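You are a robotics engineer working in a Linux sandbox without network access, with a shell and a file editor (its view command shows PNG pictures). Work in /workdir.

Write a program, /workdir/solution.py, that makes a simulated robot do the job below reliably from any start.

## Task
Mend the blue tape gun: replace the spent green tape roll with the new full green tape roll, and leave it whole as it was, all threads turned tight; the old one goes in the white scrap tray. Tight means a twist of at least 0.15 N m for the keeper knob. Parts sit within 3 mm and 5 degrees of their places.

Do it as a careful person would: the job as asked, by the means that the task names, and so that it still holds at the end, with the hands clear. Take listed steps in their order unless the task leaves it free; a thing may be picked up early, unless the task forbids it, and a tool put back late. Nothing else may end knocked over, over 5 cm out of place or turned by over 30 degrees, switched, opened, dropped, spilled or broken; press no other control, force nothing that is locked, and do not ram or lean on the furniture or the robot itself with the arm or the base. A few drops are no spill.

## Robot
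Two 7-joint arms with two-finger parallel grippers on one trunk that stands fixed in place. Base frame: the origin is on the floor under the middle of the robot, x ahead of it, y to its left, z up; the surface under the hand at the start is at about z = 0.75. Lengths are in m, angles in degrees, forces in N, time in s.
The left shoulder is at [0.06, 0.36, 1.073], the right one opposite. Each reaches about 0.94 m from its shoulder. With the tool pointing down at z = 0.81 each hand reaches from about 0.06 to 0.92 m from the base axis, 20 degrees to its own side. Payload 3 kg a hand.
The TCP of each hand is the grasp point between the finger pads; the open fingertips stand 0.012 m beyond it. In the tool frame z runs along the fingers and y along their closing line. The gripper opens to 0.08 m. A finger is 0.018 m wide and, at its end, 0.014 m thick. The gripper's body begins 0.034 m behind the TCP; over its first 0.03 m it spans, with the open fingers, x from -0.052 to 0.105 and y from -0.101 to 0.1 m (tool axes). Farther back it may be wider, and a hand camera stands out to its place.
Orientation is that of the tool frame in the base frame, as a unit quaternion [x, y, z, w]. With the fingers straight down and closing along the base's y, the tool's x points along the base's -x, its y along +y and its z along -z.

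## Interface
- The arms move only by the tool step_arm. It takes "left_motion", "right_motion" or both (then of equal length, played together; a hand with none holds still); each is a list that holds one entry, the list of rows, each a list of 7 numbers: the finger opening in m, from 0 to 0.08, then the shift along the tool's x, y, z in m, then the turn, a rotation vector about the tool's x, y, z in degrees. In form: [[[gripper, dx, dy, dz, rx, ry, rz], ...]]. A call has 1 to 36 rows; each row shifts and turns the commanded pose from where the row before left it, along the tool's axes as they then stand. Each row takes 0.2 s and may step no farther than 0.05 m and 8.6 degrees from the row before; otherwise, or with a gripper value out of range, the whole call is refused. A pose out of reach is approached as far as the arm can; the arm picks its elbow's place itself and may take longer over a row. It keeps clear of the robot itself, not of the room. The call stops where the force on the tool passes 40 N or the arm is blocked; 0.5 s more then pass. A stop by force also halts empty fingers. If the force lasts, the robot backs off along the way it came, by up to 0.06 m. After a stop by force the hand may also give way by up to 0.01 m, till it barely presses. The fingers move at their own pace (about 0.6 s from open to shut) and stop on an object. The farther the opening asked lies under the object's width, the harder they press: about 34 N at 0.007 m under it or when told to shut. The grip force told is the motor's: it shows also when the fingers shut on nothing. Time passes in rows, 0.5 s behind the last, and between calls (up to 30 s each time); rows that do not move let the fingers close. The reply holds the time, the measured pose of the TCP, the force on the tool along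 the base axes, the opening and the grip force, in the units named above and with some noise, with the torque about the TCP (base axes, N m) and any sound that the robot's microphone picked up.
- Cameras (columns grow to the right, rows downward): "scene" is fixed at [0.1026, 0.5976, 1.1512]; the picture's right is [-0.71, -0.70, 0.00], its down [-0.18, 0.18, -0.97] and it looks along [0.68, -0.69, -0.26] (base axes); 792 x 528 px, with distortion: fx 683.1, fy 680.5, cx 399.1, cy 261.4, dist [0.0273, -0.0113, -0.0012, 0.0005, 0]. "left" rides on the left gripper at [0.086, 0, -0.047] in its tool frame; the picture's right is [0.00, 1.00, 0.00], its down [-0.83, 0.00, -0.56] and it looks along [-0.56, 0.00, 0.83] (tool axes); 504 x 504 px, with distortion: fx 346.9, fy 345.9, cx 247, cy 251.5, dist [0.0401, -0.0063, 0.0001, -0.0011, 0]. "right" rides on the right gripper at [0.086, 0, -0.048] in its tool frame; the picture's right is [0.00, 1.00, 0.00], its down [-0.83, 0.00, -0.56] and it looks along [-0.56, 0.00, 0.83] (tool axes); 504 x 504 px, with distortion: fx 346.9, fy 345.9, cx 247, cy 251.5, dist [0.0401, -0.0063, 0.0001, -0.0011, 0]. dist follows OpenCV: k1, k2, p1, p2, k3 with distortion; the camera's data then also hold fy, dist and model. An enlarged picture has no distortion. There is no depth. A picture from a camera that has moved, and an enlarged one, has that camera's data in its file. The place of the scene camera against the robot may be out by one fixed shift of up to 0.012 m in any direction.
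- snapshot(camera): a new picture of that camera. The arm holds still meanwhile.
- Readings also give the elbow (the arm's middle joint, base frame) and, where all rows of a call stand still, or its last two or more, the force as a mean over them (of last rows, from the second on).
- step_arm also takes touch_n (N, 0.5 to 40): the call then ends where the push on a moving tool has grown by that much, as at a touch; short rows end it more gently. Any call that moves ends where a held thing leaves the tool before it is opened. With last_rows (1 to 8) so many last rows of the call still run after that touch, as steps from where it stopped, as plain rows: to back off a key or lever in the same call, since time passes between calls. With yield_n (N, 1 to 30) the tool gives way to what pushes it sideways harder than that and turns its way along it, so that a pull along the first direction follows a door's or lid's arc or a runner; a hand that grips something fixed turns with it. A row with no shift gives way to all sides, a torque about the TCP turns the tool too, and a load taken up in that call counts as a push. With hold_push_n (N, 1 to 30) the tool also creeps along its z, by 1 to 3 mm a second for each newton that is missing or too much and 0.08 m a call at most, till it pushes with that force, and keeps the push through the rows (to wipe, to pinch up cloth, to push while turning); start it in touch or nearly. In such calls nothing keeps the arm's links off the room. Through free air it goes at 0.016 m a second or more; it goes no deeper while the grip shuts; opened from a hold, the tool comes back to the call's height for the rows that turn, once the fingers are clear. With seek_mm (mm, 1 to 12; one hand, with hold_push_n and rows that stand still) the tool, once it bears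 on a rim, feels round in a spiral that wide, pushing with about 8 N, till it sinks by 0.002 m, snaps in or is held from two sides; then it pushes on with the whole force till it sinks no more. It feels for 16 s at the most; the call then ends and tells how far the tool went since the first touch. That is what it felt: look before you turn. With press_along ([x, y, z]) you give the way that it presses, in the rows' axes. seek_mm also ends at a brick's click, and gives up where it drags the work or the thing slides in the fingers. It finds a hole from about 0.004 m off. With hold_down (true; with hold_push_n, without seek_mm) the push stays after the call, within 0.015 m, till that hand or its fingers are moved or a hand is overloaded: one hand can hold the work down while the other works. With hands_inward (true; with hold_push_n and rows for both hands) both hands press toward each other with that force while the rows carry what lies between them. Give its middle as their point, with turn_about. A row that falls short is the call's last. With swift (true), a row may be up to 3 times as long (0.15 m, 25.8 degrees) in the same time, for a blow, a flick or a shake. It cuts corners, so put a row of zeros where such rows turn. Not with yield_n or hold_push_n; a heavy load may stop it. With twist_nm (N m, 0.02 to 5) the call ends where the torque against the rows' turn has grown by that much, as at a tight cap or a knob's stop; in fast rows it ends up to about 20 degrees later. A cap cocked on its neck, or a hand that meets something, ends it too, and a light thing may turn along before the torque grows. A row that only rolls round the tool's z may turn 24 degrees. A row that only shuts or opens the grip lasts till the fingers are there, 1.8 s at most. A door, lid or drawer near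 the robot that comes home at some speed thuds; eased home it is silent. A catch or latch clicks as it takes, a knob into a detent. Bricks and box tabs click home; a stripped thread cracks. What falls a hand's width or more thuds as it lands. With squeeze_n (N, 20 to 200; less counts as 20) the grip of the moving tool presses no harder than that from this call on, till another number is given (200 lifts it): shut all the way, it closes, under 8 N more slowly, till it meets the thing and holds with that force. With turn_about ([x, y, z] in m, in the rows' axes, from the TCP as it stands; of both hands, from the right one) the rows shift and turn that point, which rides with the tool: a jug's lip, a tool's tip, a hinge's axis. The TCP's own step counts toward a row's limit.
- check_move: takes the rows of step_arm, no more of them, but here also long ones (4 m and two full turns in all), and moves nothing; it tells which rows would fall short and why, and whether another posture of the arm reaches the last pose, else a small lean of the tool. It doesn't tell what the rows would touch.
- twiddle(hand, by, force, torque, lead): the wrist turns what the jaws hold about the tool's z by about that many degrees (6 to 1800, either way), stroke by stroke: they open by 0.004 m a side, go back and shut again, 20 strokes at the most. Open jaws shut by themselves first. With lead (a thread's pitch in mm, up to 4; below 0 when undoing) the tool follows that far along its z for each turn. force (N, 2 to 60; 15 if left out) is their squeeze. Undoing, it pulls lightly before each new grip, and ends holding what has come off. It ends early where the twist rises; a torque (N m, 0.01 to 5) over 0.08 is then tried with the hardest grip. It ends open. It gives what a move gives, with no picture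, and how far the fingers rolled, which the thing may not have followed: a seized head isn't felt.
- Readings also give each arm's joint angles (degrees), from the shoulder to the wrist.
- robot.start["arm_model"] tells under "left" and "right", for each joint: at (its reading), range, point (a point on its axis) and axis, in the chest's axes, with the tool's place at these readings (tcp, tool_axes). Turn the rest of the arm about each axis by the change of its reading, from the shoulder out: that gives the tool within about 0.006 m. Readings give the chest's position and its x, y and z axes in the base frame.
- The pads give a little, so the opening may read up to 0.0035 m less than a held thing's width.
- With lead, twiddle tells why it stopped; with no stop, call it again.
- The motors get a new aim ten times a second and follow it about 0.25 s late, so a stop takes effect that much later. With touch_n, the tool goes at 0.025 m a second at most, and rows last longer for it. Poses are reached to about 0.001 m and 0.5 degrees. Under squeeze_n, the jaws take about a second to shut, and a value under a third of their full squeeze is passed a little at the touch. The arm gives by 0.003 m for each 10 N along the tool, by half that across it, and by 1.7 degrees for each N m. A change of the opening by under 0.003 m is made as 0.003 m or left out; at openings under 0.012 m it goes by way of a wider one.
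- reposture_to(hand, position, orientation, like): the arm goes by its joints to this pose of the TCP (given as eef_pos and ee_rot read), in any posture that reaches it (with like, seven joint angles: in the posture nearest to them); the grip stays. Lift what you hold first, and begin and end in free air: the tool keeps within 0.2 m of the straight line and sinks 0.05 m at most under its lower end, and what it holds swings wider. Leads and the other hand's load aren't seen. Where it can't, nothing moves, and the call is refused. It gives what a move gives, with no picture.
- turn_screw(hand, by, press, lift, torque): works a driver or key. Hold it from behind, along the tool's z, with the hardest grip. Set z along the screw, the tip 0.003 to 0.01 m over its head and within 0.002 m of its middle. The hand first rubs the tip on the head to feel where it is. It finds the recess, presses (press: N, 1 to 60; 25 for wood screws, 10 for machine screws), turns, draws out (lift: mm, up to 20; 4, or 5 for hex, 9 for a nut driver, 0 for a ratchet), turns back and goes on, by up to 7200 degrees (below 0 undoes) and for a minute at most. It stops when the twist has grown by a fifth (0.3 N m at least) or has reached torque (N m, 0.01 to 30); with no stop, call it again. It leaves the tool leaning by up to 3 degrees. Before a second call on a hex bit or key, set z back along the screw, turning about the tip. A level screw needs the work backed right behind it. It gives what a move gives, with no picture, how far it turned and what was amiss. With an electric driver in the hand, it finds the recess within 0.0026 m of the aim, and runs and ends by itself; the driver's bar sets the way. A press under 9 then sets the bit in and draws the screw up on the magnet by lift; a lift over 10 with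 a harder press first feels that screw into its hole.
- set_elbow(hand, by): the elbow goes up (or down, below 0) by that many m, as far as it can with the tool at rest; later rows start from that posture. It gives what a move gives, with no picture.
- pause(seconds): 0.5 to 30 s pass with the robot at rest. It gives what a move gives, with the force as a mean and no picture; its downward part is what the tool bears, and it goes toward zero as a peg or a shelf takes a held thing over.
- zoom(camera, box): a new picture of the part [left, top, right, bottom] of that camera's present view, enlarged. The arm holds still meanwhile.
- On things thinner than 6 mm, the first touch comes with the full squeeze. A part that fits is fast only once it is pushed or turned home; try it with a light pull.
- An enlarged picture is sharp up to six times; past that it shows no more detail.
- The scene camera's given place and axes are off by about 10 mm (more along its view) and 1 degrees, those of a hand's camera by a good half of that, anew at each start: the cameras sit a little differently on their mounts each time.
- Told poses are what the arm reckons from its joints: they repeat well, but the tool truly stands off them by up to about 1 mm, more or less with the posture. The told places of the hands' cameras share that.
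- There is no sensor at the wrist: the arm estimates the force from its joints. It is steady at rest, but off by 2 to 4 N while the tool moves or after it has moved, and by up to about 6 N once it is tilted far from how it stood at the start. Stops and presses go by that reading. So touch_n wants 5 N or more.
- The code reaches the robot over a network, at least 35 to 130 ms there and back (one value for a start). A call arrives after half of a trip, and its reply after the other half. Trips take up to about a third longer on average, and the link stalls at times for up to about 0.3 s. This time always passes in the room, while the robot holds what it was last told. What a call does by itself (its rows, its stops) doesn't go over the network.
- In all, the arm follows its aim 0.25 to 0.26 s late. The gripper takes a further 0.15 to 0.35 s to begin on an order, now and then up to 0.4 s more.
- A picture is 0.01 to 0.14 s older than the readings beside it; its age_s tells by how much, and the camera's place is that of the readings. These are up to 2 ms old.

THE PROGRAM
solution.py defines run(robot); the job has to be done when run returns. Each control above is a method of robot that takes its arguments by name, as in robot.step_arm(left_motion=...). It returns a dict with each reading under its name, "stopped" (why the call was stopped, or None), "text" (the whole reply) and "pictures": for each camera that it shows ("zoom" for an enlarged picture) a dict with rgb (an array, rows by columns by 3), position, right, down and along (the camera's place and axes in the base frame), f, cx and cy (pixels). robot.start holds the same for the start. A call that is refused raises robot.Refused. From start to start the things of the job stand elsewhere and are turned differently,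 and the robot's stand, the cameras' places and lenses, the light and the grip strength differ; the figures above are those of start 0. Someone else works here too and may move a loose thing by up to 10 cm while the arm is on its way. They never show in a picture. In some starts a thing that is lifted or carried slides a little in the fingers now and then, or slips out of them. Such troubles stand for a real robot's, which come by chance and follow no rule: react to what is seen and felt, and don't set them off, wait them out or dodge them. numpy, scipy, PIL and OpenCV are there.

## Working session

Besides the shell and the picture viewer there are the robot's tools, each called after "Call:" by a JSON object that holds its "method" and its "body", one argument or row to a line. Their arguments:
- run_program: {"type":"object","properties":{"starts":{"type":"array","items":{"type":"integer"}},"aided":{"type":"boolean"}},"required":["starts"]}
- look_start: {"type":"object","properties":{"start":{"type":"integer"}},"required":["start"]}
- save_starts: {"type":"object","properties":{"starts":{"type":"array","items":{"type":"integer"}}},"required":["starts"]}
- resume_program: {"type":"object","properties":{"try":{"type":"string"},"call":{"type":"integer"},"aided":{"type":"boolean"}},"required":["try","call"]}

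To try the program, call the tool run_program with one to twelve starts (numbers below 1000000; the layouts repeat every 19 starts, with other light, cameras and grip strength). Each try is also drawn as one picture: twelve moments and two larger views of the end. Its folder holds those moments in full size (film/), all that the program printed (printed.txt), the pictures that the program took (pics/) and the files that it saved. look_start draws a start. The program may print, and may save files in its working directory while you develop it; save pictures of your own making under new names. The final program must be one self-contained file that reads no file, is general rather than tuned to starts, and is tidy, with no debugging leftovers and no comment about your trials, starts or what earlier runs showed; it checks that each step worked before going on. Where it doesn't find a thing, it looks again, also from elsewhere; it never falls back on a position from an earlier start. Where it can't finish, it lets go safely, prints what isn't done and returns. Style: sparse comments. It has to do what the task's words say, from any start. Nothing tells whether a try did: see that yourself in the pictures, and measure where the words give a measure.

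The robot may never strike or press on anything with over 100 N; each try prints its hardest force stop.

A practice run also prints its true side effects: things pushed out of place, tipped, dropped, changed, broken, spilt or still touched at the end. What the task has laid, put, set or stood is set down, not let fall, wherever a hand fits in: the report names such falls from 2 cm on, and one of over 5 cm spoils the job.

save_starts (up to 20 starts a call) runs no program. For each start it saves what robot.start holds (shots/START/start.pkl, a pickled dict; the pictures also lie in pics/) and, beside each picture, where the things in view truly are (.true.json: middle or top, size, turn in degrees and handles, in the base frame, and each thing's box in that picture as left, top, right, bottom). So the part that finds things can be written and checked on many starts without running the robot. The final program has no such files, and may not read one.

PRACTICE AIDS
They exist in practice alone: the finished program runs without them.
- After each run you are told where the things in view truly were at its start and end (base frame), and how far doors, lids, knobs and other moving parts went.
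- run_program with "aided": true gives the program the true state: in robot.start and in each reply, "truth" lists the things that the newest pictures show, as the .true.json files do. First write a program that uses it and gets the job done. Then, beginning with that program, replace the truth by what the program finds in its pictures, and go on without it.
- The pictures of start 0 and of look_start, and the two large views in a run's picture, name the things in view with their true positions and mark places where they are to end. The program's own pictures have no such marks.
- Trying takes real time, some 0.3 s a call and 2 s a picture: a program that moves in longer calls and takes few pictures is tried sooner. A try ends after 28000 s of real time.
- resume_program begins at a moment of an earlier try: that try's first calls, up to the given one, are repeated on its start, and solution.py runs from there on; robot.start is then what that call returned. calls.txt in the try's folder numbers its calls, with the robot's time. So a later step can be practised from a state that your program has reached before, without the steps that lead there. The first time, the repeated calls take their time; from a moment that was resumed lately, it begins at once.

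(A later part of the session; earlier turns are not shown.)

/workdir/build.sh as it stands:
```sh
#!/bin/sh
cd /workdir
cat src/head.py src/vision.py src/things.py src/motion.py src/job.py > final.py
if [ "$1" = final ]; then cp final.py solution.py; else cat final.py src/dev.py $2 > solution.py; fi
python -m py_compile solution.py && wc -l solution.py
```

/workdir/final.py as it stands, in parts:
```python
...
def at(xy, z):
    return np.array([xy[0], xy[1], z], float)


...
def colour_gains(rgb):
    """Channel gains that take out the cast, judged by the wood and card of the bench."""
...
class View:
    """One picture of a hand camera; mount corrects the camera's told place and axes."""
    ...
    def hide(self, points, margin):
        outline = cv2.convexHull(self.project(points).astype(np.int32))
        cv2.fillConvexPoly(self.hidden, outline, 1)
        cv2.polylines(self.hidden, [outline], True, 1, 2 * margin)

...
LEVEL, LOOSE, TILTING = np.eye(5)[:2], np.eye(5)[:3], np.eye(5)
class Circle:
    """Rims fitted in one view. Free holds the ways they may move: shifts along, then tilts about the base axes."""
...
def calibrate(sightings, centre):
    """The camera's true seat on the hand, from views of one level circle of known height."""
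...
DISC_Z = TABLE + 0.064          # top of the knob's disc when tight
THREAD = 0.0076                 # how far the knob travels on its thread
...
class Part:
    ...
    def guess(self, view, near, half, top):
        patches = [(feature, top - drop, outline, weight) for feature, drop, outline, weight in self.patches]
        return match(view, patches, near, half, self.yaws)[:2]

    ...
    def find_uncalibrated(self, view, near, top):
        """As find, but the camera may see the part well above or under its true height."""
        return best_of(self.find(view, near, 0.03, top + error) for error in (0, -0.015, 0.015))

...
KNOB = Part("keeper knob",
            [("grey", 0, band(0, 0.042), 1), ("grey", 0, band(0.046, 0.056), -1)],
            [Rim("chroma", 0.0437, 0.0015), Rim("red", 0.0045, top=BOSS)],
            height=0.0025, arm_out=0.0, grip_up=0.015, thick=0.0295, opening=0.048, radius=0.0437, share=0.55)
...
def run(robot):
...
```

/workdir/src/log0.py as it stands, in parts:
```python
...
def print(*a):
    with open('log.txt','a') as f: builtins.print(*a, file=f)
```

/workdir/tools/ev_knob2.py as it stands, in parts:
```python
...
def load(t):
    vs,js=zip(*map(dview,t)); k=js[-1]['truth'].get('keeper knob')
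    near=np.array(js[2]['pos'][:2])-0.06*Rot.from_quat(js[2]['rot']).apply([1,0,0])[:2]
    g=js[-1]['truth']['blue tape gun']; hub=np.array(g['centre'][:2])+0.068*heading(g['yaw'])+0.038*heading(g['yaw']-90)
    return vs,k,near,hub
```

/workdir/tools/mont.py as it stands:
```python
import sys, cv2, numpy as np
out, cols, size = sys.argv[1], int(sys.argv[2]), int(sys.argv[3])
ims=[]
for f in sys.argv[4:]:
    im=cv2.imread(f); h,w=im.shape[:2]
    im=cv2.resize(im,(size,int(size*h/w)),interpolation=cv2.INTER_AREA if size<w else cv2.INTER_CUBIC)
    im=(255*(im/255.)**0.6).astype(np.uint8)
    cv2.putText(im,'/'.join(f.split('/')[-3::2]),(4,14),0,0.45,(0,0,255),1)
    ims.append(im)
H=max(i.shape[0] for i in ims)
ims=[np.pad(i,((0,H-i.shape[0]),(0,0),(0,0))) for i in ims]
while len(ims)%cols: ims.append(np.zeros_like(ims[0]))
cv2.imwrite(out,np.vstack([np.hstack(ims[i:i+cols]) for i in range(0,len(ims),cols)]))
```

```bash
cd /workdir && P=runs/050_start153/pics; python tools/mont.py view/m153.png 3 400 $P/180_right.png $P/191_right.png $P/197_right.png $P/200_right.png $P/207_right.png $P/224_right.png; ./build.sh dev
```

```text
1294 solution.py
```

View /workdir/view/m153.png

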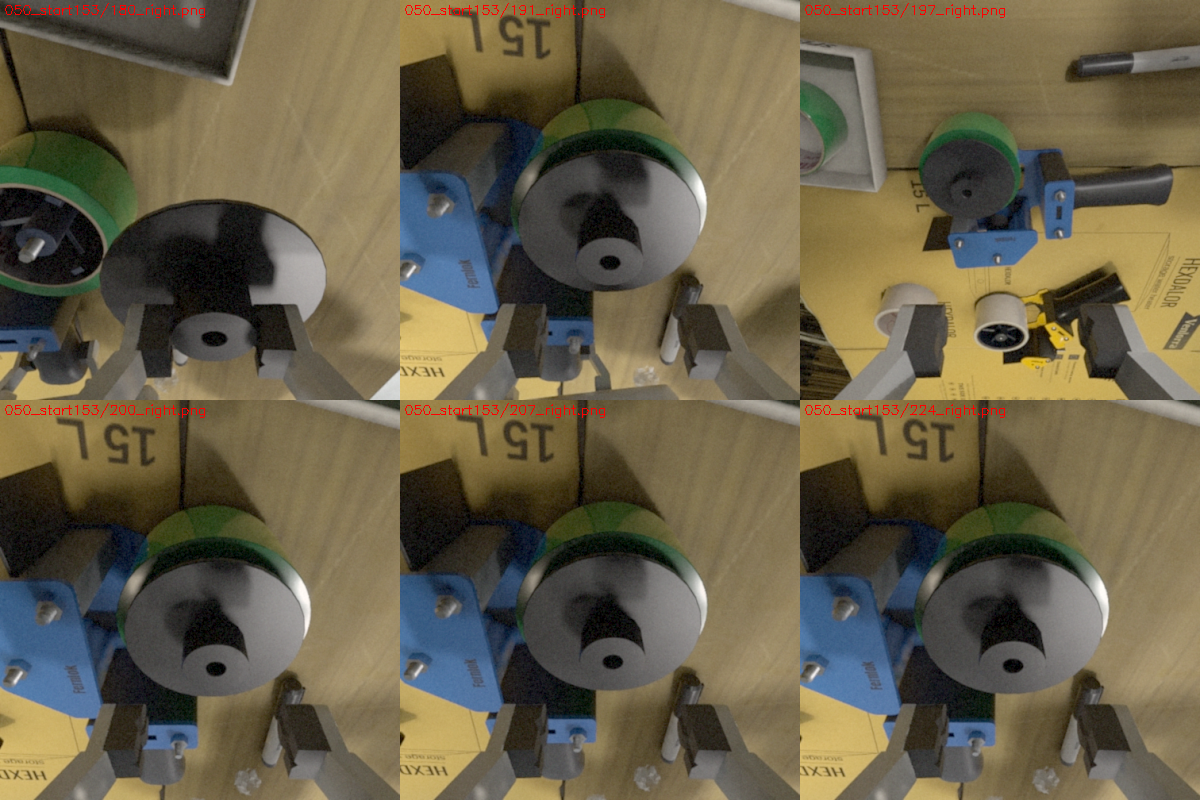

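```bash
cd /workdir && cat runs/050_start153/pics/191_right.json | tr -d '\n ' | cut -c1-700; echo; ls tools; cat > tools/off.py <<'EOF'
"""Offline views from the pics folder of a clean run."""
import json, glob, sys, time
import numpy as np, cv2
for _f in ('head','vision','things'): exec(open(f'/workdir/src/{_f}.py').read())
np.set_printoptions(precision=4,suppress=True,linewidth=170)
CAM=np.array([[0,1,0],[-0.829,0,-0.559],[-0.559,0,0.829]]).T
def pic(f):
    p=json.load(open(f)); p['rgb']=cv2.imread(f[:-5]+'.png')[...,::-1]; return p
def tool(p):
    R=np.array([p[k] for k in('right','down','along')]).T@CAM.T; rot=Rot.from_matrix(R)
    return np.array(p['position'])-rot.apply([0.086,0,-0.0475]),rot
def pview(f,mount,gains,gap=0.048):
    p=pic(f); v=View(p,mount,gains); pos,rot=tool(p)
    if gap is not None:
        for s in(-1,1): v.hide(pos+rot.apply([(x,s*(gap/2+y),z) for x in(-0.011,0.011) for y,z in((-0.001,0.013),(0.016,0.013),(-0.001,-0.036),(0.035,-0.036))]),5 if mount.any() else 20)
    return v,pos,rot
def mount_of(run):
    fs=sorted(glob.glob(f'/workdir/runs/{run}/pics/*_right.json')); g=colour_gains(pic(fs[0])['rgb']); cs=[]
    hub=tool(pic(fs[2]))[0][:2]
    for f in fs[2:9]:
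        k=KNOB.find_uncalibrated(pview(f,np.zeros(6),g,0.08)[0],hub,DISC_Z)
        if k: cs.append(k); hub=k.xy
    return calibrate([c.sighting for c in cs],at(cs[-1].xy,DISC_Z))[0],g
EOF
cat > /tmp/a.py <<'EOF'
exec(open('/workdir/tools/off.py').read())
m,g=mount_of('050_start153'); print(m,g)
for n in (191,200,207,224):
    v,pos,rot=pview(f'/workdir/runs/050_start153/pics/{n}_right.json',m,g)
    s,xy=KNOB.guess(v,pos[:2],0.02,DISC_Z+THREAD/2); c=Circle(v,KNOB.rims,at(xy,DISC_Z+THREAD/2),LOOSE,0.007)
    c2=Circle(v,KNOB.rims,at((0.759,-0.149),0.822),LOOSE,0.002)
    print(n,round(s,2),xy,c.centre,round(c.share,2),c2.centre,round(c2.share,2))
EOF
python /tmp/a.py
```

```text
{"position":[0.7676,-0.2325,0.9229],"right":[-0.9944,-0.1055,-0.0009],"down":[-0.0879,0.8236,0.5603],"along":[-0.0584,0.5573,-0.8283],"f":346.9,"cx":247.0,"cy":251.5,"fy":345.9,"dist":[0.0401,-0.0063,0.0001,-0.0011,0],"model":"radial","age_s":0.035}

data.py
ed.py
ev_col.py
ev_held.py
ev_knob.py
ev_knob2.py
ev_knob3.py
ev_left.py
ev_mount.py
ev_roll.py
ev_skin.py
ev_spot.py
ex1.py
ex2.py
ex3.py
ex4.py
final_v1.py
final_v2.py
final_v3.py
lg.sh
lib.py
ls.sh
mkk.sh
mont.py
ortho0.py
p.py
rec.sh
sheet.py
shots.py
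state.py
t1.py
t2.py
t3.py
t4.py
t5.py
t6.py
t7.py
v.py
[-0.0045 -0.0043 -0.0038 -0.0029 -0.014   0.0068] [0.9427 1.     1.0111]
191 0.62 [ 0.7586 -0.1529] [ 0.7593 -0.149   0.822 ] 0.77 [ 0.7593 -0.149   0.822 ] 0.77
200 0.62 [ 0.7577 -0.1538] [ 0.7612 -0.1598  0.8265] 0.41 [ 0.7593 -0.1491  0.8223] 0.74
207 0.63 [ 0.7583 -0.153 ] [ 0.7612 -0.1599  0.827 ] 0.28 [ 0.7595 -0.1493  0.8224] 0.74
224 0.64 [ 0.7581 -0.1526] [ 0.7595 -0.149   0.8219] 0.73 [ 0.7595 -0.149   0.8219] 0.73
```

Call:
{"method": "run_program", "body": {
  "starts": [151],
  "aided": true
}}

```text
start 151: the program ran to its end; ended at 728 s after 262 calls; force stops 0; side effects: none; picture: runs/051_start151/film.png
truly, at the start (base frame, m): blue tape gun middle [0.636, 0.003, 0.792], turned -87.0 degrees; full green tape roll middle [0.743, 0.407, 0.774], turned -65.0 degrees; keeper knob middle [0.601, -0.066, 0.822], turned -87.0 degrees; spent green tape roll middle [0.601, -0.066, 0.787], turned -87.0 degrees; white scrap tray top [0.528, -0.251, 0.754], turned -67.0 degrees; white scrap tray middle [0.528, -0.251, 0.767], turned -67.0 degrees; ball of used tape middle [0.528, 0.235, 0.762], turned 10.0 degrees; marker pen middle [0.515, 0.12, 0.759], turned -86.0 degrees; ball of used tape middle [0.582, 0.325, 0.762], turned -40.0 degrees; ball of used tape middle [0.502, 0.385, 0.762], turned -90.0 degrees; tape middle [0.843, -0.176, 0.774], turned to 0.0 degrees (shut 0.0, open 75.0); tape middle [0.844, -0.163, 0.774], turned to 0.0 degrees (shut 0.0, open 75.0); tape middle [0.849, -0.151, 0.774], turned to 0.0 degrees (shut 0.0, open 75.0); tape middle [0.857, -0.142, 0.774], turned to 0.0 degrees (shut 0.0, open 75.0); tape middle [0.87, -0.215, 0.774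], turned to 0.0 degrees (shut 0.0, open 75.0); tape middle [0.867, -0.134, 0.774], turned to 0.0 degrees (shut 0.0, open 75.0)
truly, at the end (base frame, m): blue tape gun middle [0.634, -0.005, 0.792], turned -90.0 degrees; full green tape roll middle [0.596, -0.072, 0.787], turned -115.0 degrees; keeper knob middle [0.596, -0.073, 0.822], turned -146.0 degrees; spent green tape roll middle [0.534, -0.252, 0.778], turned -89.0 degrees; ball of used tape middle [0.502, 0.385, 0.762], turned -90.0 degrees; empty tape core middle [0.538, 0.49, 0.774], turned -50.0 degrees; ball of used tape middle [0.582, 0.325, 0.762], turned -40.0 degrees; ball of used tape middle [0.528, 0.235, 0.762], turned 10.0 degrees; white scrap tray middle [0.528, -0.251, 0.767], turned -67.0 degrees; marker pen middle [0.515, 0.12, 0.759], turned -86.0 degrees
truly, parts that move: tape turns from 0 (shut) to 75 (open) degrees: 0 at the start, 0 to 0 on the way, 0 at the end; tape turns from 0 (shut) to 75 (open) degrees: 0 at the start, 0 to 0 on the way, 0 at the end; tape turns from 0 (shut) to 75 (open) degrees: 0 at the start, 0 to 0 on the way, 0 at the end; tape turns from 0 (shut) to 75 (open) degrees: 0 at the start, 0 to 0 on the way, 0 at the end; tape turns from 0 (shut) to 75 (open) degrees: 0 at the start, 0 to 0 on the way, 0 at the end; tape turns from 0 (shut) to 75 (open) degrees: 0 at the start, 0 to 0 on the way, 0 at the end; tape turns from 0 (shut) to 75 (open) degrees: 0 at the start, 0 to 0 on the way, 0 at the end; tape turns from 0 (shut) to 75 (open) degrees: 0 at the start, 0 to 0 on the way, 0 at the end
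```

View /workdir/runs/050_start151/film.png

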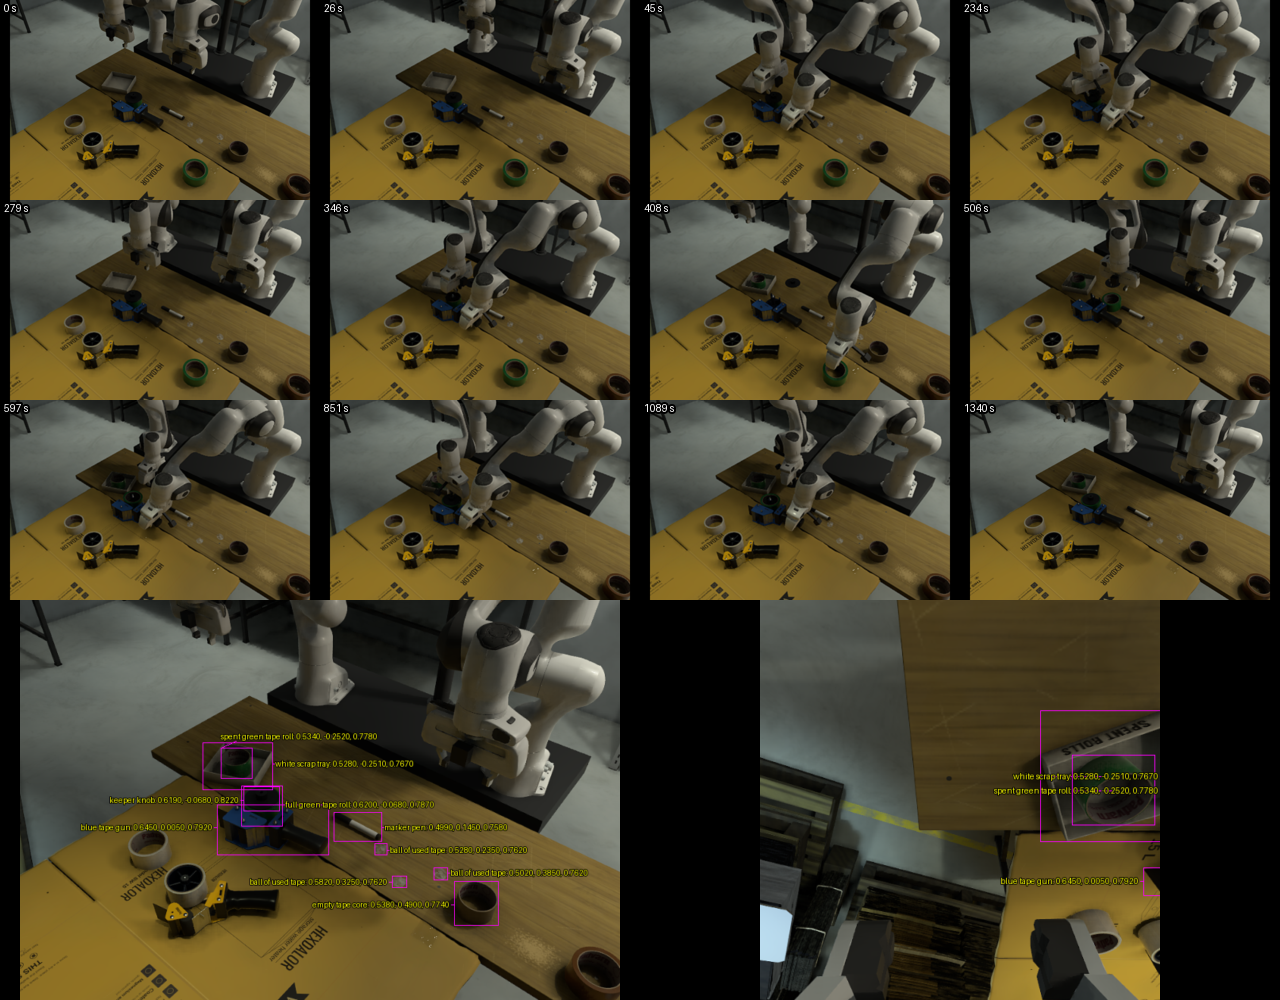

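```bash
cd /workdir && cat > tools/trace.py <<'EOF'
exec(open('/workdir/tools/off.py').read())
run,a,b=sys.argv[1],int(sys.argv[2]),int(sys.argv[3]); out=[]
for f in sorted(glob.glob(f'/workdir/runs/{run}/pics/*.json')):
    n=int(f.split('/')[-1][:3])
    if a<=n<=b and 'scene' not in f:
        pos,_=tool(json.load(open(f))); out.append(f"{n}{f.split('_')[-1][0]}({pos[0]:.3f},{pos[1]:.3f},{pos[2]:.2f})".replace('0.','.'))
print(' '.join(out))
EOF
python tools/trace.py 050_start151 125 500; awk '$4!="step_arm" && $4!="snapshot"{printf "%s:%s ", $1,$2}' runs/050_start151/calls.txt; awk 'NR>1 && $4=="step_arm" && $2-p>8 {printf "long %s:%s ", $1,$2} {p=$2}' runs/050_start151/calls.txt
```

```text
125r(.493,-.290,1.00) 128r(.599,-.069,.87) 131r(.559,-.070,.91) 133r(.559,-.071,.84) 140r(.485,-.220,.88) 141r(.485,-.220,.88) 152r(.464,-.249,1.00) 154r(.475,-.264,.95) 156r(.497,-.203,.95) 158r(.521,-.309,.95) 161r(.455,-.251,1.00) 164l(.601,.308,1.00) 166l(.679,.395,.95) 168l(.709,.451,.95) 170l(.716,.343,.95) 172l(.700,.403,.90) 175l(.699,.403,.83) 189r(.598,-.070,.88) 192r(.359,.002,.90) 194r(.356,.003,.83) 203r(.599,-.069,.88) 207r(.557,-.039,1.00) 209r(.494,-.050,1.00) 211r(.474,-.060,.95) 213r(.470,.004,.95) 215r(.534,-.084,.95) 218r(.598,-.071,.88) 221r(.544,.010,.90) 223r(.543,.010,.84) 225r(.540,.014,.84) 234r(.448,-.025,1.00) 236r(.487,-.037,.95) 238r(.483,.027,.95) 240r(.548,-.058,.95) 243r(.598,-.070,.88) 247r(.531,.044,.90) 249r(.530,.044,.83) 258r(.598,-.069,.88) 261r(.558,-.040,1.00) 263r(.501,-.036,1.00) 265r(.485,-.005,.95) 267r(.477,.058,.95) 270r(.546,-.024,.95) 273r(.600,-.073,.88) 276r(.539,.077,.90) 278r(.539,.076,.83) 284r(.554,-.072,.89) 286r(.555,-.073,.89) 294r(.598,-.070,.88) 297r(.558,-.038,1.00) 306r(.598,-.072,.88) 310r(.390,-.119,.88) 312r(.389,-.120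,.81) 319r(.499,-.091,.89) 329r(.599,-.069,.88) 335r(.597,-.072,.88) 369r(.594,-.073,.88) 371r(.593,-.071,.88) 377r(.593,-.072,.88) 383r(.553,-.041,1.00) 386r(.629,-.064,.88) 389r(.581,-.027,1.00) 398r(.627,-.064,.88) 404r(.628,-.063,.88) 410r(.626,-.064,.88) 424r(.625,-.067,.88) 428r(.390,-.118,.88) 430r(.390,-.120,.81) 436r(.530,-.105,.89) 446r(.624,-.063,.88) 452r(.625,-.064,.88) 458r(.622,-.065,.88) 463r(.621,-.066,.88) 485r(.620,-.067,.88)
34:114.8 39:189.4 44:233.6 298:673.5 303:745.8 343:850.9 369:961.3 374:1033.8 379:1077.0 414:1187.5 419:1259.0 424:1283.5 
```

```bash
cd /workdir && P=runs/050_start151/pics; python tools/mont.py view/m151.png 4 320 $P/207_right.png $P/221_right.png $P/225_right.png $P/234_right.png $P/247_right.png $P/249_right.png $P/261_right.png $P/278_right.png $P/335_right.png $P/369_right.png $P/377_right.png $P/386_right.png; sed -n '178,262p' runs/050_start151/calls.txt | awk '{printf "%s:%s%s ", $1,$2,($4=="snapshot"?"S":"")}'
```

```text
178:448.7 179:449.9 180:450.6 181:450.6S 182:451.4 183:454.8 184:454.8S 185:456.4 186:456.5S 187:458.9 188:459.1S 189:461.9 190:461.9S 191:466.3 192:466.3S 193:469.0 194:470.5 195:470.6S 196:471.3 197:475.5 198:475.5S 199:476.6 200:476.7S 201:477.9 202:477.9S 203:479.2 204:481.3 205:483.1 206:484.9 207:486.5 208:487.2 209:489.2 210:489.2S 211:491.6 212:491.6S 213:494.4 214:494.4S 215:498.8 216:498.9S 217:501.3 218:502.2 219:502.2S 220:503.0 221:506.2 222:506.2S 223:507.3 224:507.3S 225:508.2 226:510.3 227:511.9 228:514.0 229:515.9 230:517.5 231:519.8 232:520.5 233:520.6S 234:521.4 235:524.7 236:524.8S 237:526.2 238:526.3S 239:528.6 240:528.7S 241:531.5 242:531.5S 243:535.9 244:535.9S 245:538.6 246:539.4 247:539.4S 248:540.2 249:544.1 250:544.1S 251:545.1 252:545.2S 253:546.0 254:548.2 255:549.9 256:552.1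 257:555.8 258:555.9S 259:556.8 260:556.9S 261:558.7 262:561.9 
```

View /workdir/view/m151.png

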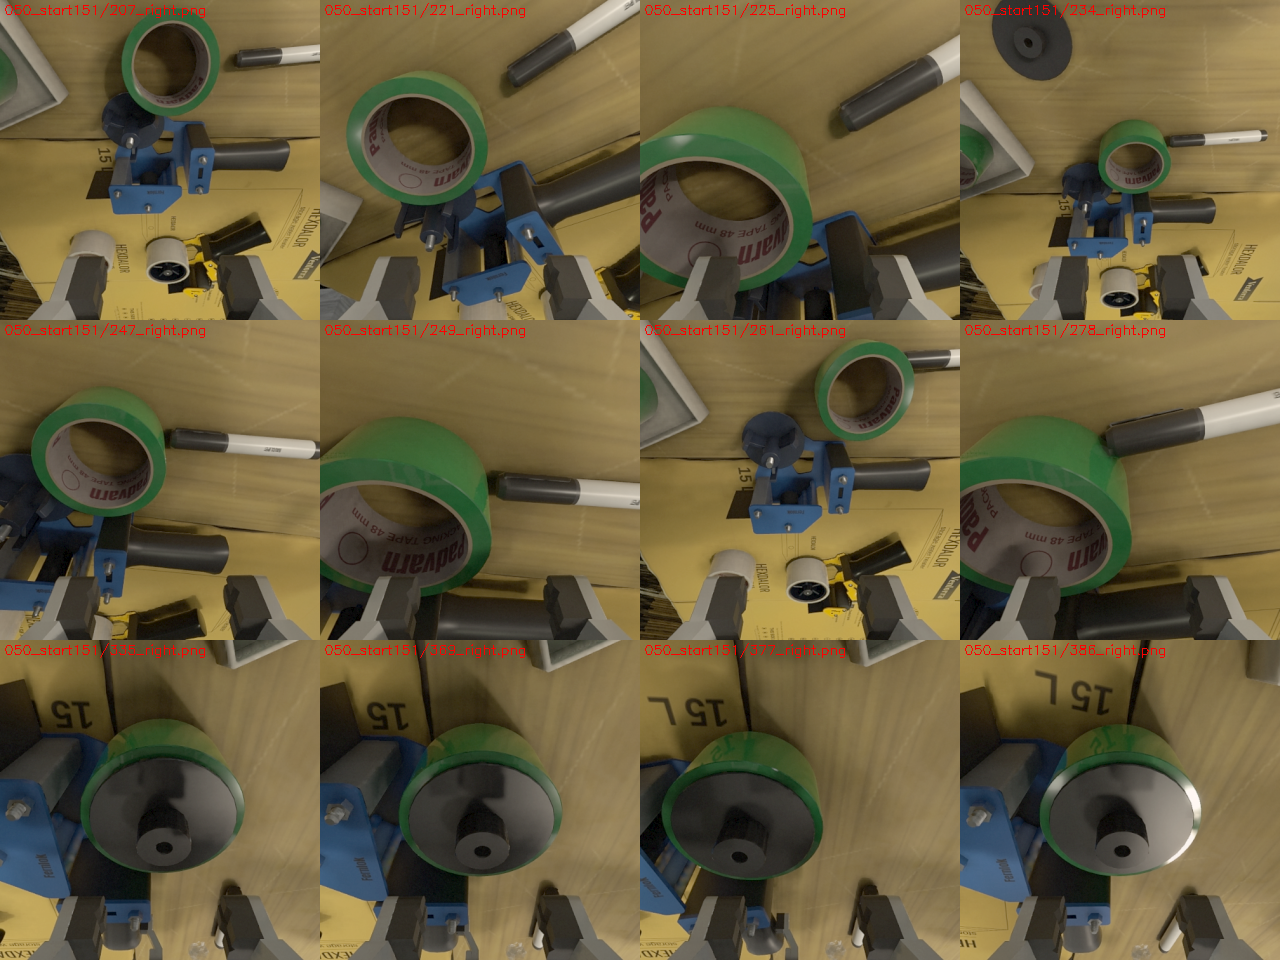

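```bash
cd /workdir && cat > /tmp/a.py <<'EOF'
exec(open('/workdir/tools/off.py').read())
m,g=mount_of('050_start151'); print(m,g)
for n in (329,335,369,371,377,386,398,404,410,446,452,458,463,485):
    v,pos,rot=pview(f'/workdir/runs/050_start151/pics/{n}_right.json',m,g); o=[]
    for top in (DISC_Z+THREAD/2,DISC_Z):
        s,xy=KNOB.guess(v,pos[:2],0.02,top); c=Circle(v,KNOB.rims,at(xy,top),LOOSE,0.007); o+=[round(s,2),c.centre,round(c.share,2)]
    print(n,*o)
EOF
python /tmp/a.py; sed -n '296,350p' runs/050_start151/calls.txt | awk '{printf "%s:%.1f%s ", $1,$2-p,($4=="snapshot"?"S":($4=="twiddle"?"T":"")); p=$2}'
```

```text
[-0.0026 -0.0076  0.0034 -0.0062  0.0066  0.0085] [0.9195 1.     1.1822]
329 0.73 [ 0.5964 -0.0734  0.8183] 0.81 0.68 [ 0.5964 -0.0734  0.8183] 0.81
335 0.79 [ 0.595  -0.0747  0.8151] 0.9 0.8 [ 0.595  -0.0747  0.8151] 0.9
369 0.82 [ 0.5933 -0.0726  0.8159] 0.92 0.82 [ 0.5933 -0.0726  0.8159] 0.92
371 0.8 [ 0.5934 -0.0728  0.8144] 0.95 0.83 [ 0.5934 -0.0728  0.8144] 0.95
377 0.49 [ 0.6218 -0.0654  0.8136] 0.14 0.47 [ 0.6192 -0.0529  0.801 ] 0.18
386 0.82 [ 0.628  -0.0638  0.815 ] 0.96 0.81 [ 0.628  -0.0638  0.815 ] 0.96
398 0.78 [ 0.6282 -0.0646  0.8148] 0.96 0.78 [ 0.6282 -0.0646  0.8148] 0.96
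404 0.73 [ 0.6259 -0.065   0.8168] 0.83 0.7 [ 0.6259 -0.065   0.8168] 0.83
410 0.68 [ 0.6248 -0.0664  0.8195] 0.75 0.63 [ 0.6248 -0.0664  0.8195] 0.75
446 0.65 [ 0.6247 -0.0657  0.8219] 0.8 0.58 [ 0.6247 -0.0657  0.8219] 0.8
452 0.72 [ 0.6222 -0.0662  0.8183] 0.78 0.67 [ 0.6222 -0.0662  0.8183] 0.78
458 0.77 [ 0.6209 -0.0677  0.8159] 0.92 0.77 [ 0.6209 -0.0677  0.8159] 0.92
463 0.78 [ 0.6201 -0.0679  0.8151] 0.88 0.78 [ 0.6201 -0.0679  0.8151] 0.88
485 0.82 [ 0.6188 -0.0667  0.8154] 0.91 0.8 [ 0.6188 -0.0667  0.8154] 0.91
296:608.8 297:1.3 298:63.4T 299:5.5 300:0.1S 301:0.8 302:1.6 303:64.3T 304:2.9 305:0.1S 306:1.0 307:1.6 308:1.9 309:1.6 310:3.5 311:1.4 312:2.7 313:1.6 314:4.3 315:2.3 316:2.7 317:2.1 318:4.3 319:2.3 320:2.8 321:1.5 322:4.0 323:1.7 324:2.8 325:2.0 326:5.6 327:2.1 328:2.7 329:1.6 330:1.9 331:1.3 332:0.9 333:1.6 334:1.6 335:0.8 336:1.5 337:1.1 338:0.0S 339:0.9 340:0.0S 341:0.8 342:1.6 343:28.0T 344:3.5 345:0.1S 346:1.6 347:1.8 348:3.5 349:0.8 350:3.3 
```

```bash
cd /workdir && wc -l src/*.py && cat src/head.py src/vision.py
```

```text
  101 src/aided0.py
   79 src/data1.py
   61 src/dev.py
   34 src/head.py
  545 src/job.py
    3 src/log0.py
  194 src/motion.py
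   90 src/motion0.py
  182 src/things.py
  278 src/vision.py
 1567 total
from dataclasses import dataclass

import cv2
import numpy as np
from scipy.optimize import least_squares
from scipy.spatial.transform import Rotation as Rot

TABLE = 0.75
UP = np.array([0.0, 0.0, 1.0])


def at(xy, z):
    return np.array([xy[0], xy[1], z], float)


def heading(deg):
    return np.array([np.cos(np.radians(deg)), np.sin(np.radians(deg))])


def bearing(v):
    return np.degrees(np.arctan2(v[1], v[0]))


def wrap(deg, about=0.0, period=360.0):
    return (deg - about + period / 2) % period - period / 2 + about


def apart(a, b):
    return float(np.hypot(a[0] - b[0], a[1] - b[1]))


def ramp(x, low, high):
    return np.clip((x - low) / (high - low), 0, 1)


# ---------------------------------------------------------------- pictures

RING = cv2.circle(np.zeros((21, 21), np.uint8), (10, 10), 10, 1)


def pits(r, g, b):
    """Small dark spots with grey all round them."""
    light = cv2.GaussianBlur(r + g + b, (0, 0), 1.2) + 10
    grey = cv2.filter2D(FEATURES["grey"](r, g, b), -1, RING / RING.sum())
    return ramp(cv2.erode(light, RING) / light, 1.0, 2.0) * ramp(grey, 0.4, 0.8)


def edges(*channels):
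    slopes = np.array([np.gradient(cv2.GaussianBlur(np.log(c + 10), (0, 0), 1.0)) for c in channels])
    return cv2.GaussianBlur(ramp(np.sqrt(np.sum(slopes ** 2, (0, 1))), 0.03, 0.12), (0, 0), 1.0)


FEATURES = {
    "pit": pits,
    "edge": edges,
    "chroma": lambda r, g, b: np.maximum(np.maximum(r, g), b) - np.minimum(np.minimum(r, g), b),
    "greener": lambda r, g, b: g - r,
    "redder": lambda r, g, b: r - g,
    "warmer": lambda r, g, b: r - b,
    "red": lambda r, g, b: r,
    "green": lambda r, g, b: ramp((g - np.maximum(r, b)) / (g + 10), 0.05, 0.2),
    "blue": lambda r, g, b: ramp((b - np.maximum(r, g)) / (b + 10), 0.08, 0.25),
    "grey": lambda r, g, b: ramp(FEATURES["chroma"](r, g, b) / (np.maximum(np.maximum(r, g), b) + 25), 0.27, 0.15),
    "pale": lambda r, g, b: FEATURES["grey"](r, g, b) * ramp(g / np.median(g), 0.25, 0.5),
}


def colour_gains(rgb):
    """Channel gains that take out the cast, judged by the wood and card of the bench."""
    r, g, b = rgb.reshape(-1, 3).T + 1.0
    warm = (b < 0.65 * g) & (r > g) & (g > 25)
    if warm.mean() < 0.1:
        return np.ones(3)
    return np.clip([1.19 / np.median((r / g)[warm]), 1, 0.56 / np.percentile((b / g)[warm], 85)], 0.85, 1.2)


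class View:
    """One picture of a hand camera; mount corrects the camera's told place and axes."""

    def __init__(self, picture, mount, gains=1.0):
        self.channels = cv2.split(cv2.GaussianBlur((picture["rgb"] * gains).astype(np.float32), (0, 0), 0.9))
        self.told = np.array(picture["position"], float), np.array([picture[k] for k in ("right", "down", "along")]).T
        self.focal = np.array([picture["f"], picture.get("fy", picture["f"])])
        self.middle = np.array([picture["cx"], picture["cy"]])
        self.dist = np.array(picture.get("dist", np.zeros(5)), float)
        self.seat(mount)
        self.hidden = np.zeros(self.channels[0].shape, np.uint8)
        self.maps = {}

    def hide(self, points, margin):
        outline = cv2.convexHull(self.project(points).astype(np.int32))
        cv2.fillConvexPoly(self.hidden, outline, 1)
        cv2.polylines(self.hidden, [outline], True, 1, 2 * margin)

    def pose(self, mount):
        origin, axes = self.told
        return origin + axes @ mount[:3], axes @ Rot.from_rotvec(mount[3:]).as_matrix()

    def seat(self, mount):
        self.origin, self.axes = self.pose(mount)

    def project(self, points):
        d = (points - self.origin) @ self.axes
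        depth = np.maximum(d[..., 2], 1e-3)
        x, y = np.clip(d[..., 0] / depth, -1.5, 1.5), np.clip(d[..., 1] / depth, -1.5, 1.5)
        k1, k2, p1, p2, k3 = self.dist
        rr = x * x + y * y
        gain = 1 + rr * (k1 + rr * (k2 + rr * k3))
        u = x * gain + 2 * p1 * x * y + p2 * (rr + 2 * x * x)
        v = y * gain + 2 * p2 * x * y + p1 * (rr + 2 * y * y)
        return np.stack([u, v], -1) * self.focal + self.middle

    def sample(self, feature, points):
        """The feature at these points of the room, NaN where they are out of sight."""
        if feature not in self.maps:
            self.maps[feature] = np.where(self.hidden, np.nan, FEATURES[feature](*self.channels)).astype(np.float32)
        where = self.project(points).astype(np.float32)
        return cv2.remap(self.maps[feature], where, None, cv2.INTER_LINEAR, borderValue=np.nan)


# ---------------------------------------------------------------- shapes seen from above

CELL = 0.002


def grid(centre, half):
    n = int(half / CELL)
    steps = np.arange(-n, n + 1) * CELL
    return np.meshgrid(centre[0] + steps, centre[1] + steps, indexing="ij")


def band(inner, outer):
    return lambda a, s: (np.hypot(a, s) >= inner) & (np.hypot(a, s) <= outer)


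def box(a0, a1, s0, s1):
    return lambda a, s: (a >= a0) & (a <= a1) & (s >= s0) & (s <= s1)


def frame(inner, outer):
    return lambda a, s: (np.maximum(abs(a), abs(s)) >= inner) & (np.maximum(abs(a), abs(s)) <= outer)


def match(view, patches, near, half, yaws=(0.0,), size=0.07):
    """Best (score, xy, yaw) for patches of (feature, height, outline, weight) laid over the picture."""
    x, y = grid(near, half + size)
    layers = {}
    for feature, z, _, _ in patches:
        if (feature, z) not in layers:
            value = view.sample(feature, np.dstack([x, y, np.full_like(x, z)]))
            layers[feature, z] = np.nan_to_num(value, nan=0.3)
    u, v = grid((0, 0), size)
    far = np.hypot(x - near[0], y - near[1]) > half
    best = (-np.inf, None, None)
    for yaw in yaws:
        cos, sin = heading(yaw)
        kernels = dict.fromkeys(layers, 0)
        for feature, z, outline, weight in patches:
            inside = outline(u * cos + v * sin, v * cos - u * sin)
            kernels[feature, z] = kernels[feature, z] + inside * np.float32(weight / inside.sum())
        score = sum(cv2.filter2D(layers[key], -1, kernels[key]) for key in layers)
        score[far] = -np.inf
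        peak = np.unravel_index(score.argmax(), score.shape)
        if score[peak] > best[0]:
            best = (float(score[peak]), np.array([x[peak], y[peak]]), float(yaw))
    return best


# ---------------------------------------------------------------- round edges

SPOKES = np.array([at(heading(a), 0) for a in range(0, 360, 2)])
STEP = 0.00025


class Rim:
    """Outline of an upright cylinder, where the feature rises outward; it reaches drop below its top."""

    def __init__(self, feature, radius, drop=0.0, top=0.0):
        self.feature, self.radius, self.drop, self.top = feature, radius, drop, top

    def slopes(self, view, centre, tilt, reach):
        out, axis = tilt.apply(SPOKES), tilt.apply(UP)
        facing = np.sum((view.origin - centre) * out, 1) > self.radius
        lift = self.top - self.drop * facing
        offsets = np.arange(-round(reach / STEP), round(reach / STEP) + 1) * STEP
        points = centre + lift[:, None, None] * axis + (self.radius + offsets)[None, :, None] * out[:, None]
        value = cv2.GaussianBlur(view.sample(self.feature, points), (7, 3), 1.5, sigmaY=0.8)
        slope = np.nan_to_num(np.gradient(value, axis=1)).clip(0)
        return slope / max(np.percentile(slope.max(1), 80), 0.8), points, lift


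class Sighting:
    """Edge points of coaxial rims in one view, as rays in the camera's axes."""

    def __init__(self, view, rims, centre, tilt, reach, swell):
        self.view = view
        traces = [rim.slopes(view, centre, tilt, 1.5 * reach + swell + 0.003) for rim in rims]
        slope, points, lift = (np.concatenate(part) for part in zip(*traces))
        radii = np.repeat([rim.radius for rim in rims], len(SPOKES))
        effects = np.c_[np.tile(SPOKES[:, :2], (len(rims), 1)), radii / radii.max()]
        middle, rows = slope.shape[1] // 2, np.arange(len(slope))
        shifts, swells = (np.arange(-round(v / 0.0005), round(v / 0.0005) + 1) * 0.0005 for v in (reach, swell))
        trials = np.stack(np.meshgrid(shifts, shifts, swells), -1).reshape(-1, 3)
        columns = middle + np.round(trials @ effects.T / STEP).astype(np.int16)
        column = columns[np.minimum(slope, 0.6)[rows, columns].sum(1).argmax()]
        window = column[:, None] + np.arange(-5, 6)
        best = slope[rows[:, None], window].argmax(1)
        peak = window[rows, best]
        before, top, after = (slope[rows, peak + k] for k in (-1, 0, 1))
        keep = (top > 0.25) & (best > 0) & (best < 10)
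        nudge = 0.5 * (after - before) / np.maximum(2 * top - before - after, 1e-6)
        edge = points[rows, peak] + nudge[:, None] * (points[:, 1] - points[:, 0])
        self.rays = ((edge - view.origin) @ view.axes)[keep]
        self.lift, self.radius = lift[keep], radii[keep]
        self.spokes = len(slope)

    def errors(self, centre, tilt, mount=None):
        origin, axes = (self.view.origin, self.view.axes) if mount is None else self.view.pose(mount)
        eye, rays = tilt.inv().apply(origin - centre), tilt.inv().apply(self.rays @ axes.T)
        hits = eye[:2] + rays[:, :2] * ((self.lift - eye[2]) / rays[:, 2])[:, None]
        return np.hypot(*hits.T) - self.radius


def solve(residuals, start):
    return least_squares(lambda p: residuals(p) * 1e3, start, x_scale=0.001, loss="soft_l1", f_scale=0.25).x


LEVEL, LOOSE, TILTING = np.eye(5)[:2], np.eye(5)[:3], np.eye(5)


class Circle:
    """Rims fitted in one view. Free holds the ways they may move: shifts along, then tilts about the base axes."""

    def __init__(self, view, rims, centre, free=LOOSE, reach=0.005, tilt=(0.0, 0.0)):
        start, moved = np.r_[centre, np.radians(tilt) * 0.045], np.zeros(len(free))

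        def pose(values):
            state = start + values @ free
            return state[:3], Rot.from_rotvec(at(state[3:], 0) / 0.045)

        for span in (reach, 0.0015, 0.001):
            self.sighting = Sighting(view, rims, *pose(moved), span, 0.7 * span if len(free) > 2 else 0.0)
            if len(self.sighting.rays) < 25:
                break
            moved = solve(lambda p: self.sighting.errors(*pose(p)), moved)
        self.centre, self.tilt = pose(moved)
        self.xy, self.z = self.centre[:2], self.centre[2]
        self.slant = np.degrees(self.tilt.magnitude())
        self.share = np.sum(abs(self.sighting.errors(self.centre, self.tilt)) < 0.0006) / self.sighting.spokes


def best_of(circles):
    return max(filter(None, circles), key=lambda circle: circle.share, default=None)


def calibrate(sightings, centre):
    """The camera's true seat on the hand, from views of one level circle of known height."""
    def misfit(p):
        return np.concatenate([s.errors(at(p[6:], centre[2]), Rot.identity(), p[:6]) for s in sightings])

    def prior(p):
        return np.tile(np.r_[p[:3] * 0.05, p[3:6] * 0.03], 60)

    p = solve(lambda p: np.r_[misfit(p), prior(p)], np.r_[np.zeros(6), centre[:2]])
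    return p[:6], float(np.median(abs(misfit(p))))


# ---------------------------------------------------------------- round things in any pose

class Skin:
    """Rings of (radius, height, width facing out, width facing up) that show a feature above some level."""

    def __init__(self, feature, level, rings):
        out = SPOKES[::6]
        self.feature, self.level = feature, level
        self.points = np.concatenate([r * out + z * UP for r, z, _, _ in rings])
        self.normals = np.concatenate([r * (wall * out + face * UP) for r, _, wall, face in rings])

    def rate(self, views, centres, axes):
        """For each pose a score, and the share of the skin that looks as it should."""
        slants = np.arccos(axes[:, 2:].clip(0, 1))
        turns = Rot.from_rotvec(np.cross(UP, axes) / np.sinc(slants / np.pi)).inv().as_matrix()
        points, normals = centres[:, None] + self.points @ turns, self.normals @ turns
        score = fits = area = 0
        for view in views:
            ray, value = view.origin - points, view.sample(self.feature, points)
            shown = np.sum(normals * ray, -1).clip(0) / np.sum(ray * ray, -1) ** 1.5 * np.isfinite(value)
            excess = np.nan_to_num(value - self.level)
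            score += np.sum(shown * excess, 1)
            fits += np.sum(shown * (excess > 0), 1)
            area += shown.sum(1)
        sunk = (TABLE - 0.004 - points[..., 2].min(1)).clip(0)
        return score - 20 * sunk * area, fits / (area + 1e-9)


class Pose:
    """The centre and axis that lay a skin best over all the views, by a random search that narrows."""

    def __init__(self, views, skin, near):
        random = np.random.default_rng(0)
        centres = at(near, TABLE + 0.045) + random.uniform(-1, 1, (3025, 3)) * (0.055, 0.055, 0.045)
        axes = random.normal(size=centres.shape)
        for spread in np.geomspace(0.01, 0.0007, 12):
            axes *= np.copysign(1, axes[:, 2:]) / np.linalg.norm(axes, axis=1, keepdims=True)
            scores, shares = skin.rate(views, centres, axes)
            parents = np.repeat(np.argsort(-scores)[:30], 15)
            self.centre, self.axis, self.score, self.share = (v[parents[0]] for v in (centres, axes, scores, shares))
            steps = random.normal(size=(len(parents), 6)) * spread
            steps[::15] = 0
            centres, axes = centres[parents] + steps[:, :3], axes[parents] + steps[:, 3:] / 0.035
        self.xy, self.slant = self.centre[:2], np.degrees(np.arccos(min(self.axis[2], 1)))
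```

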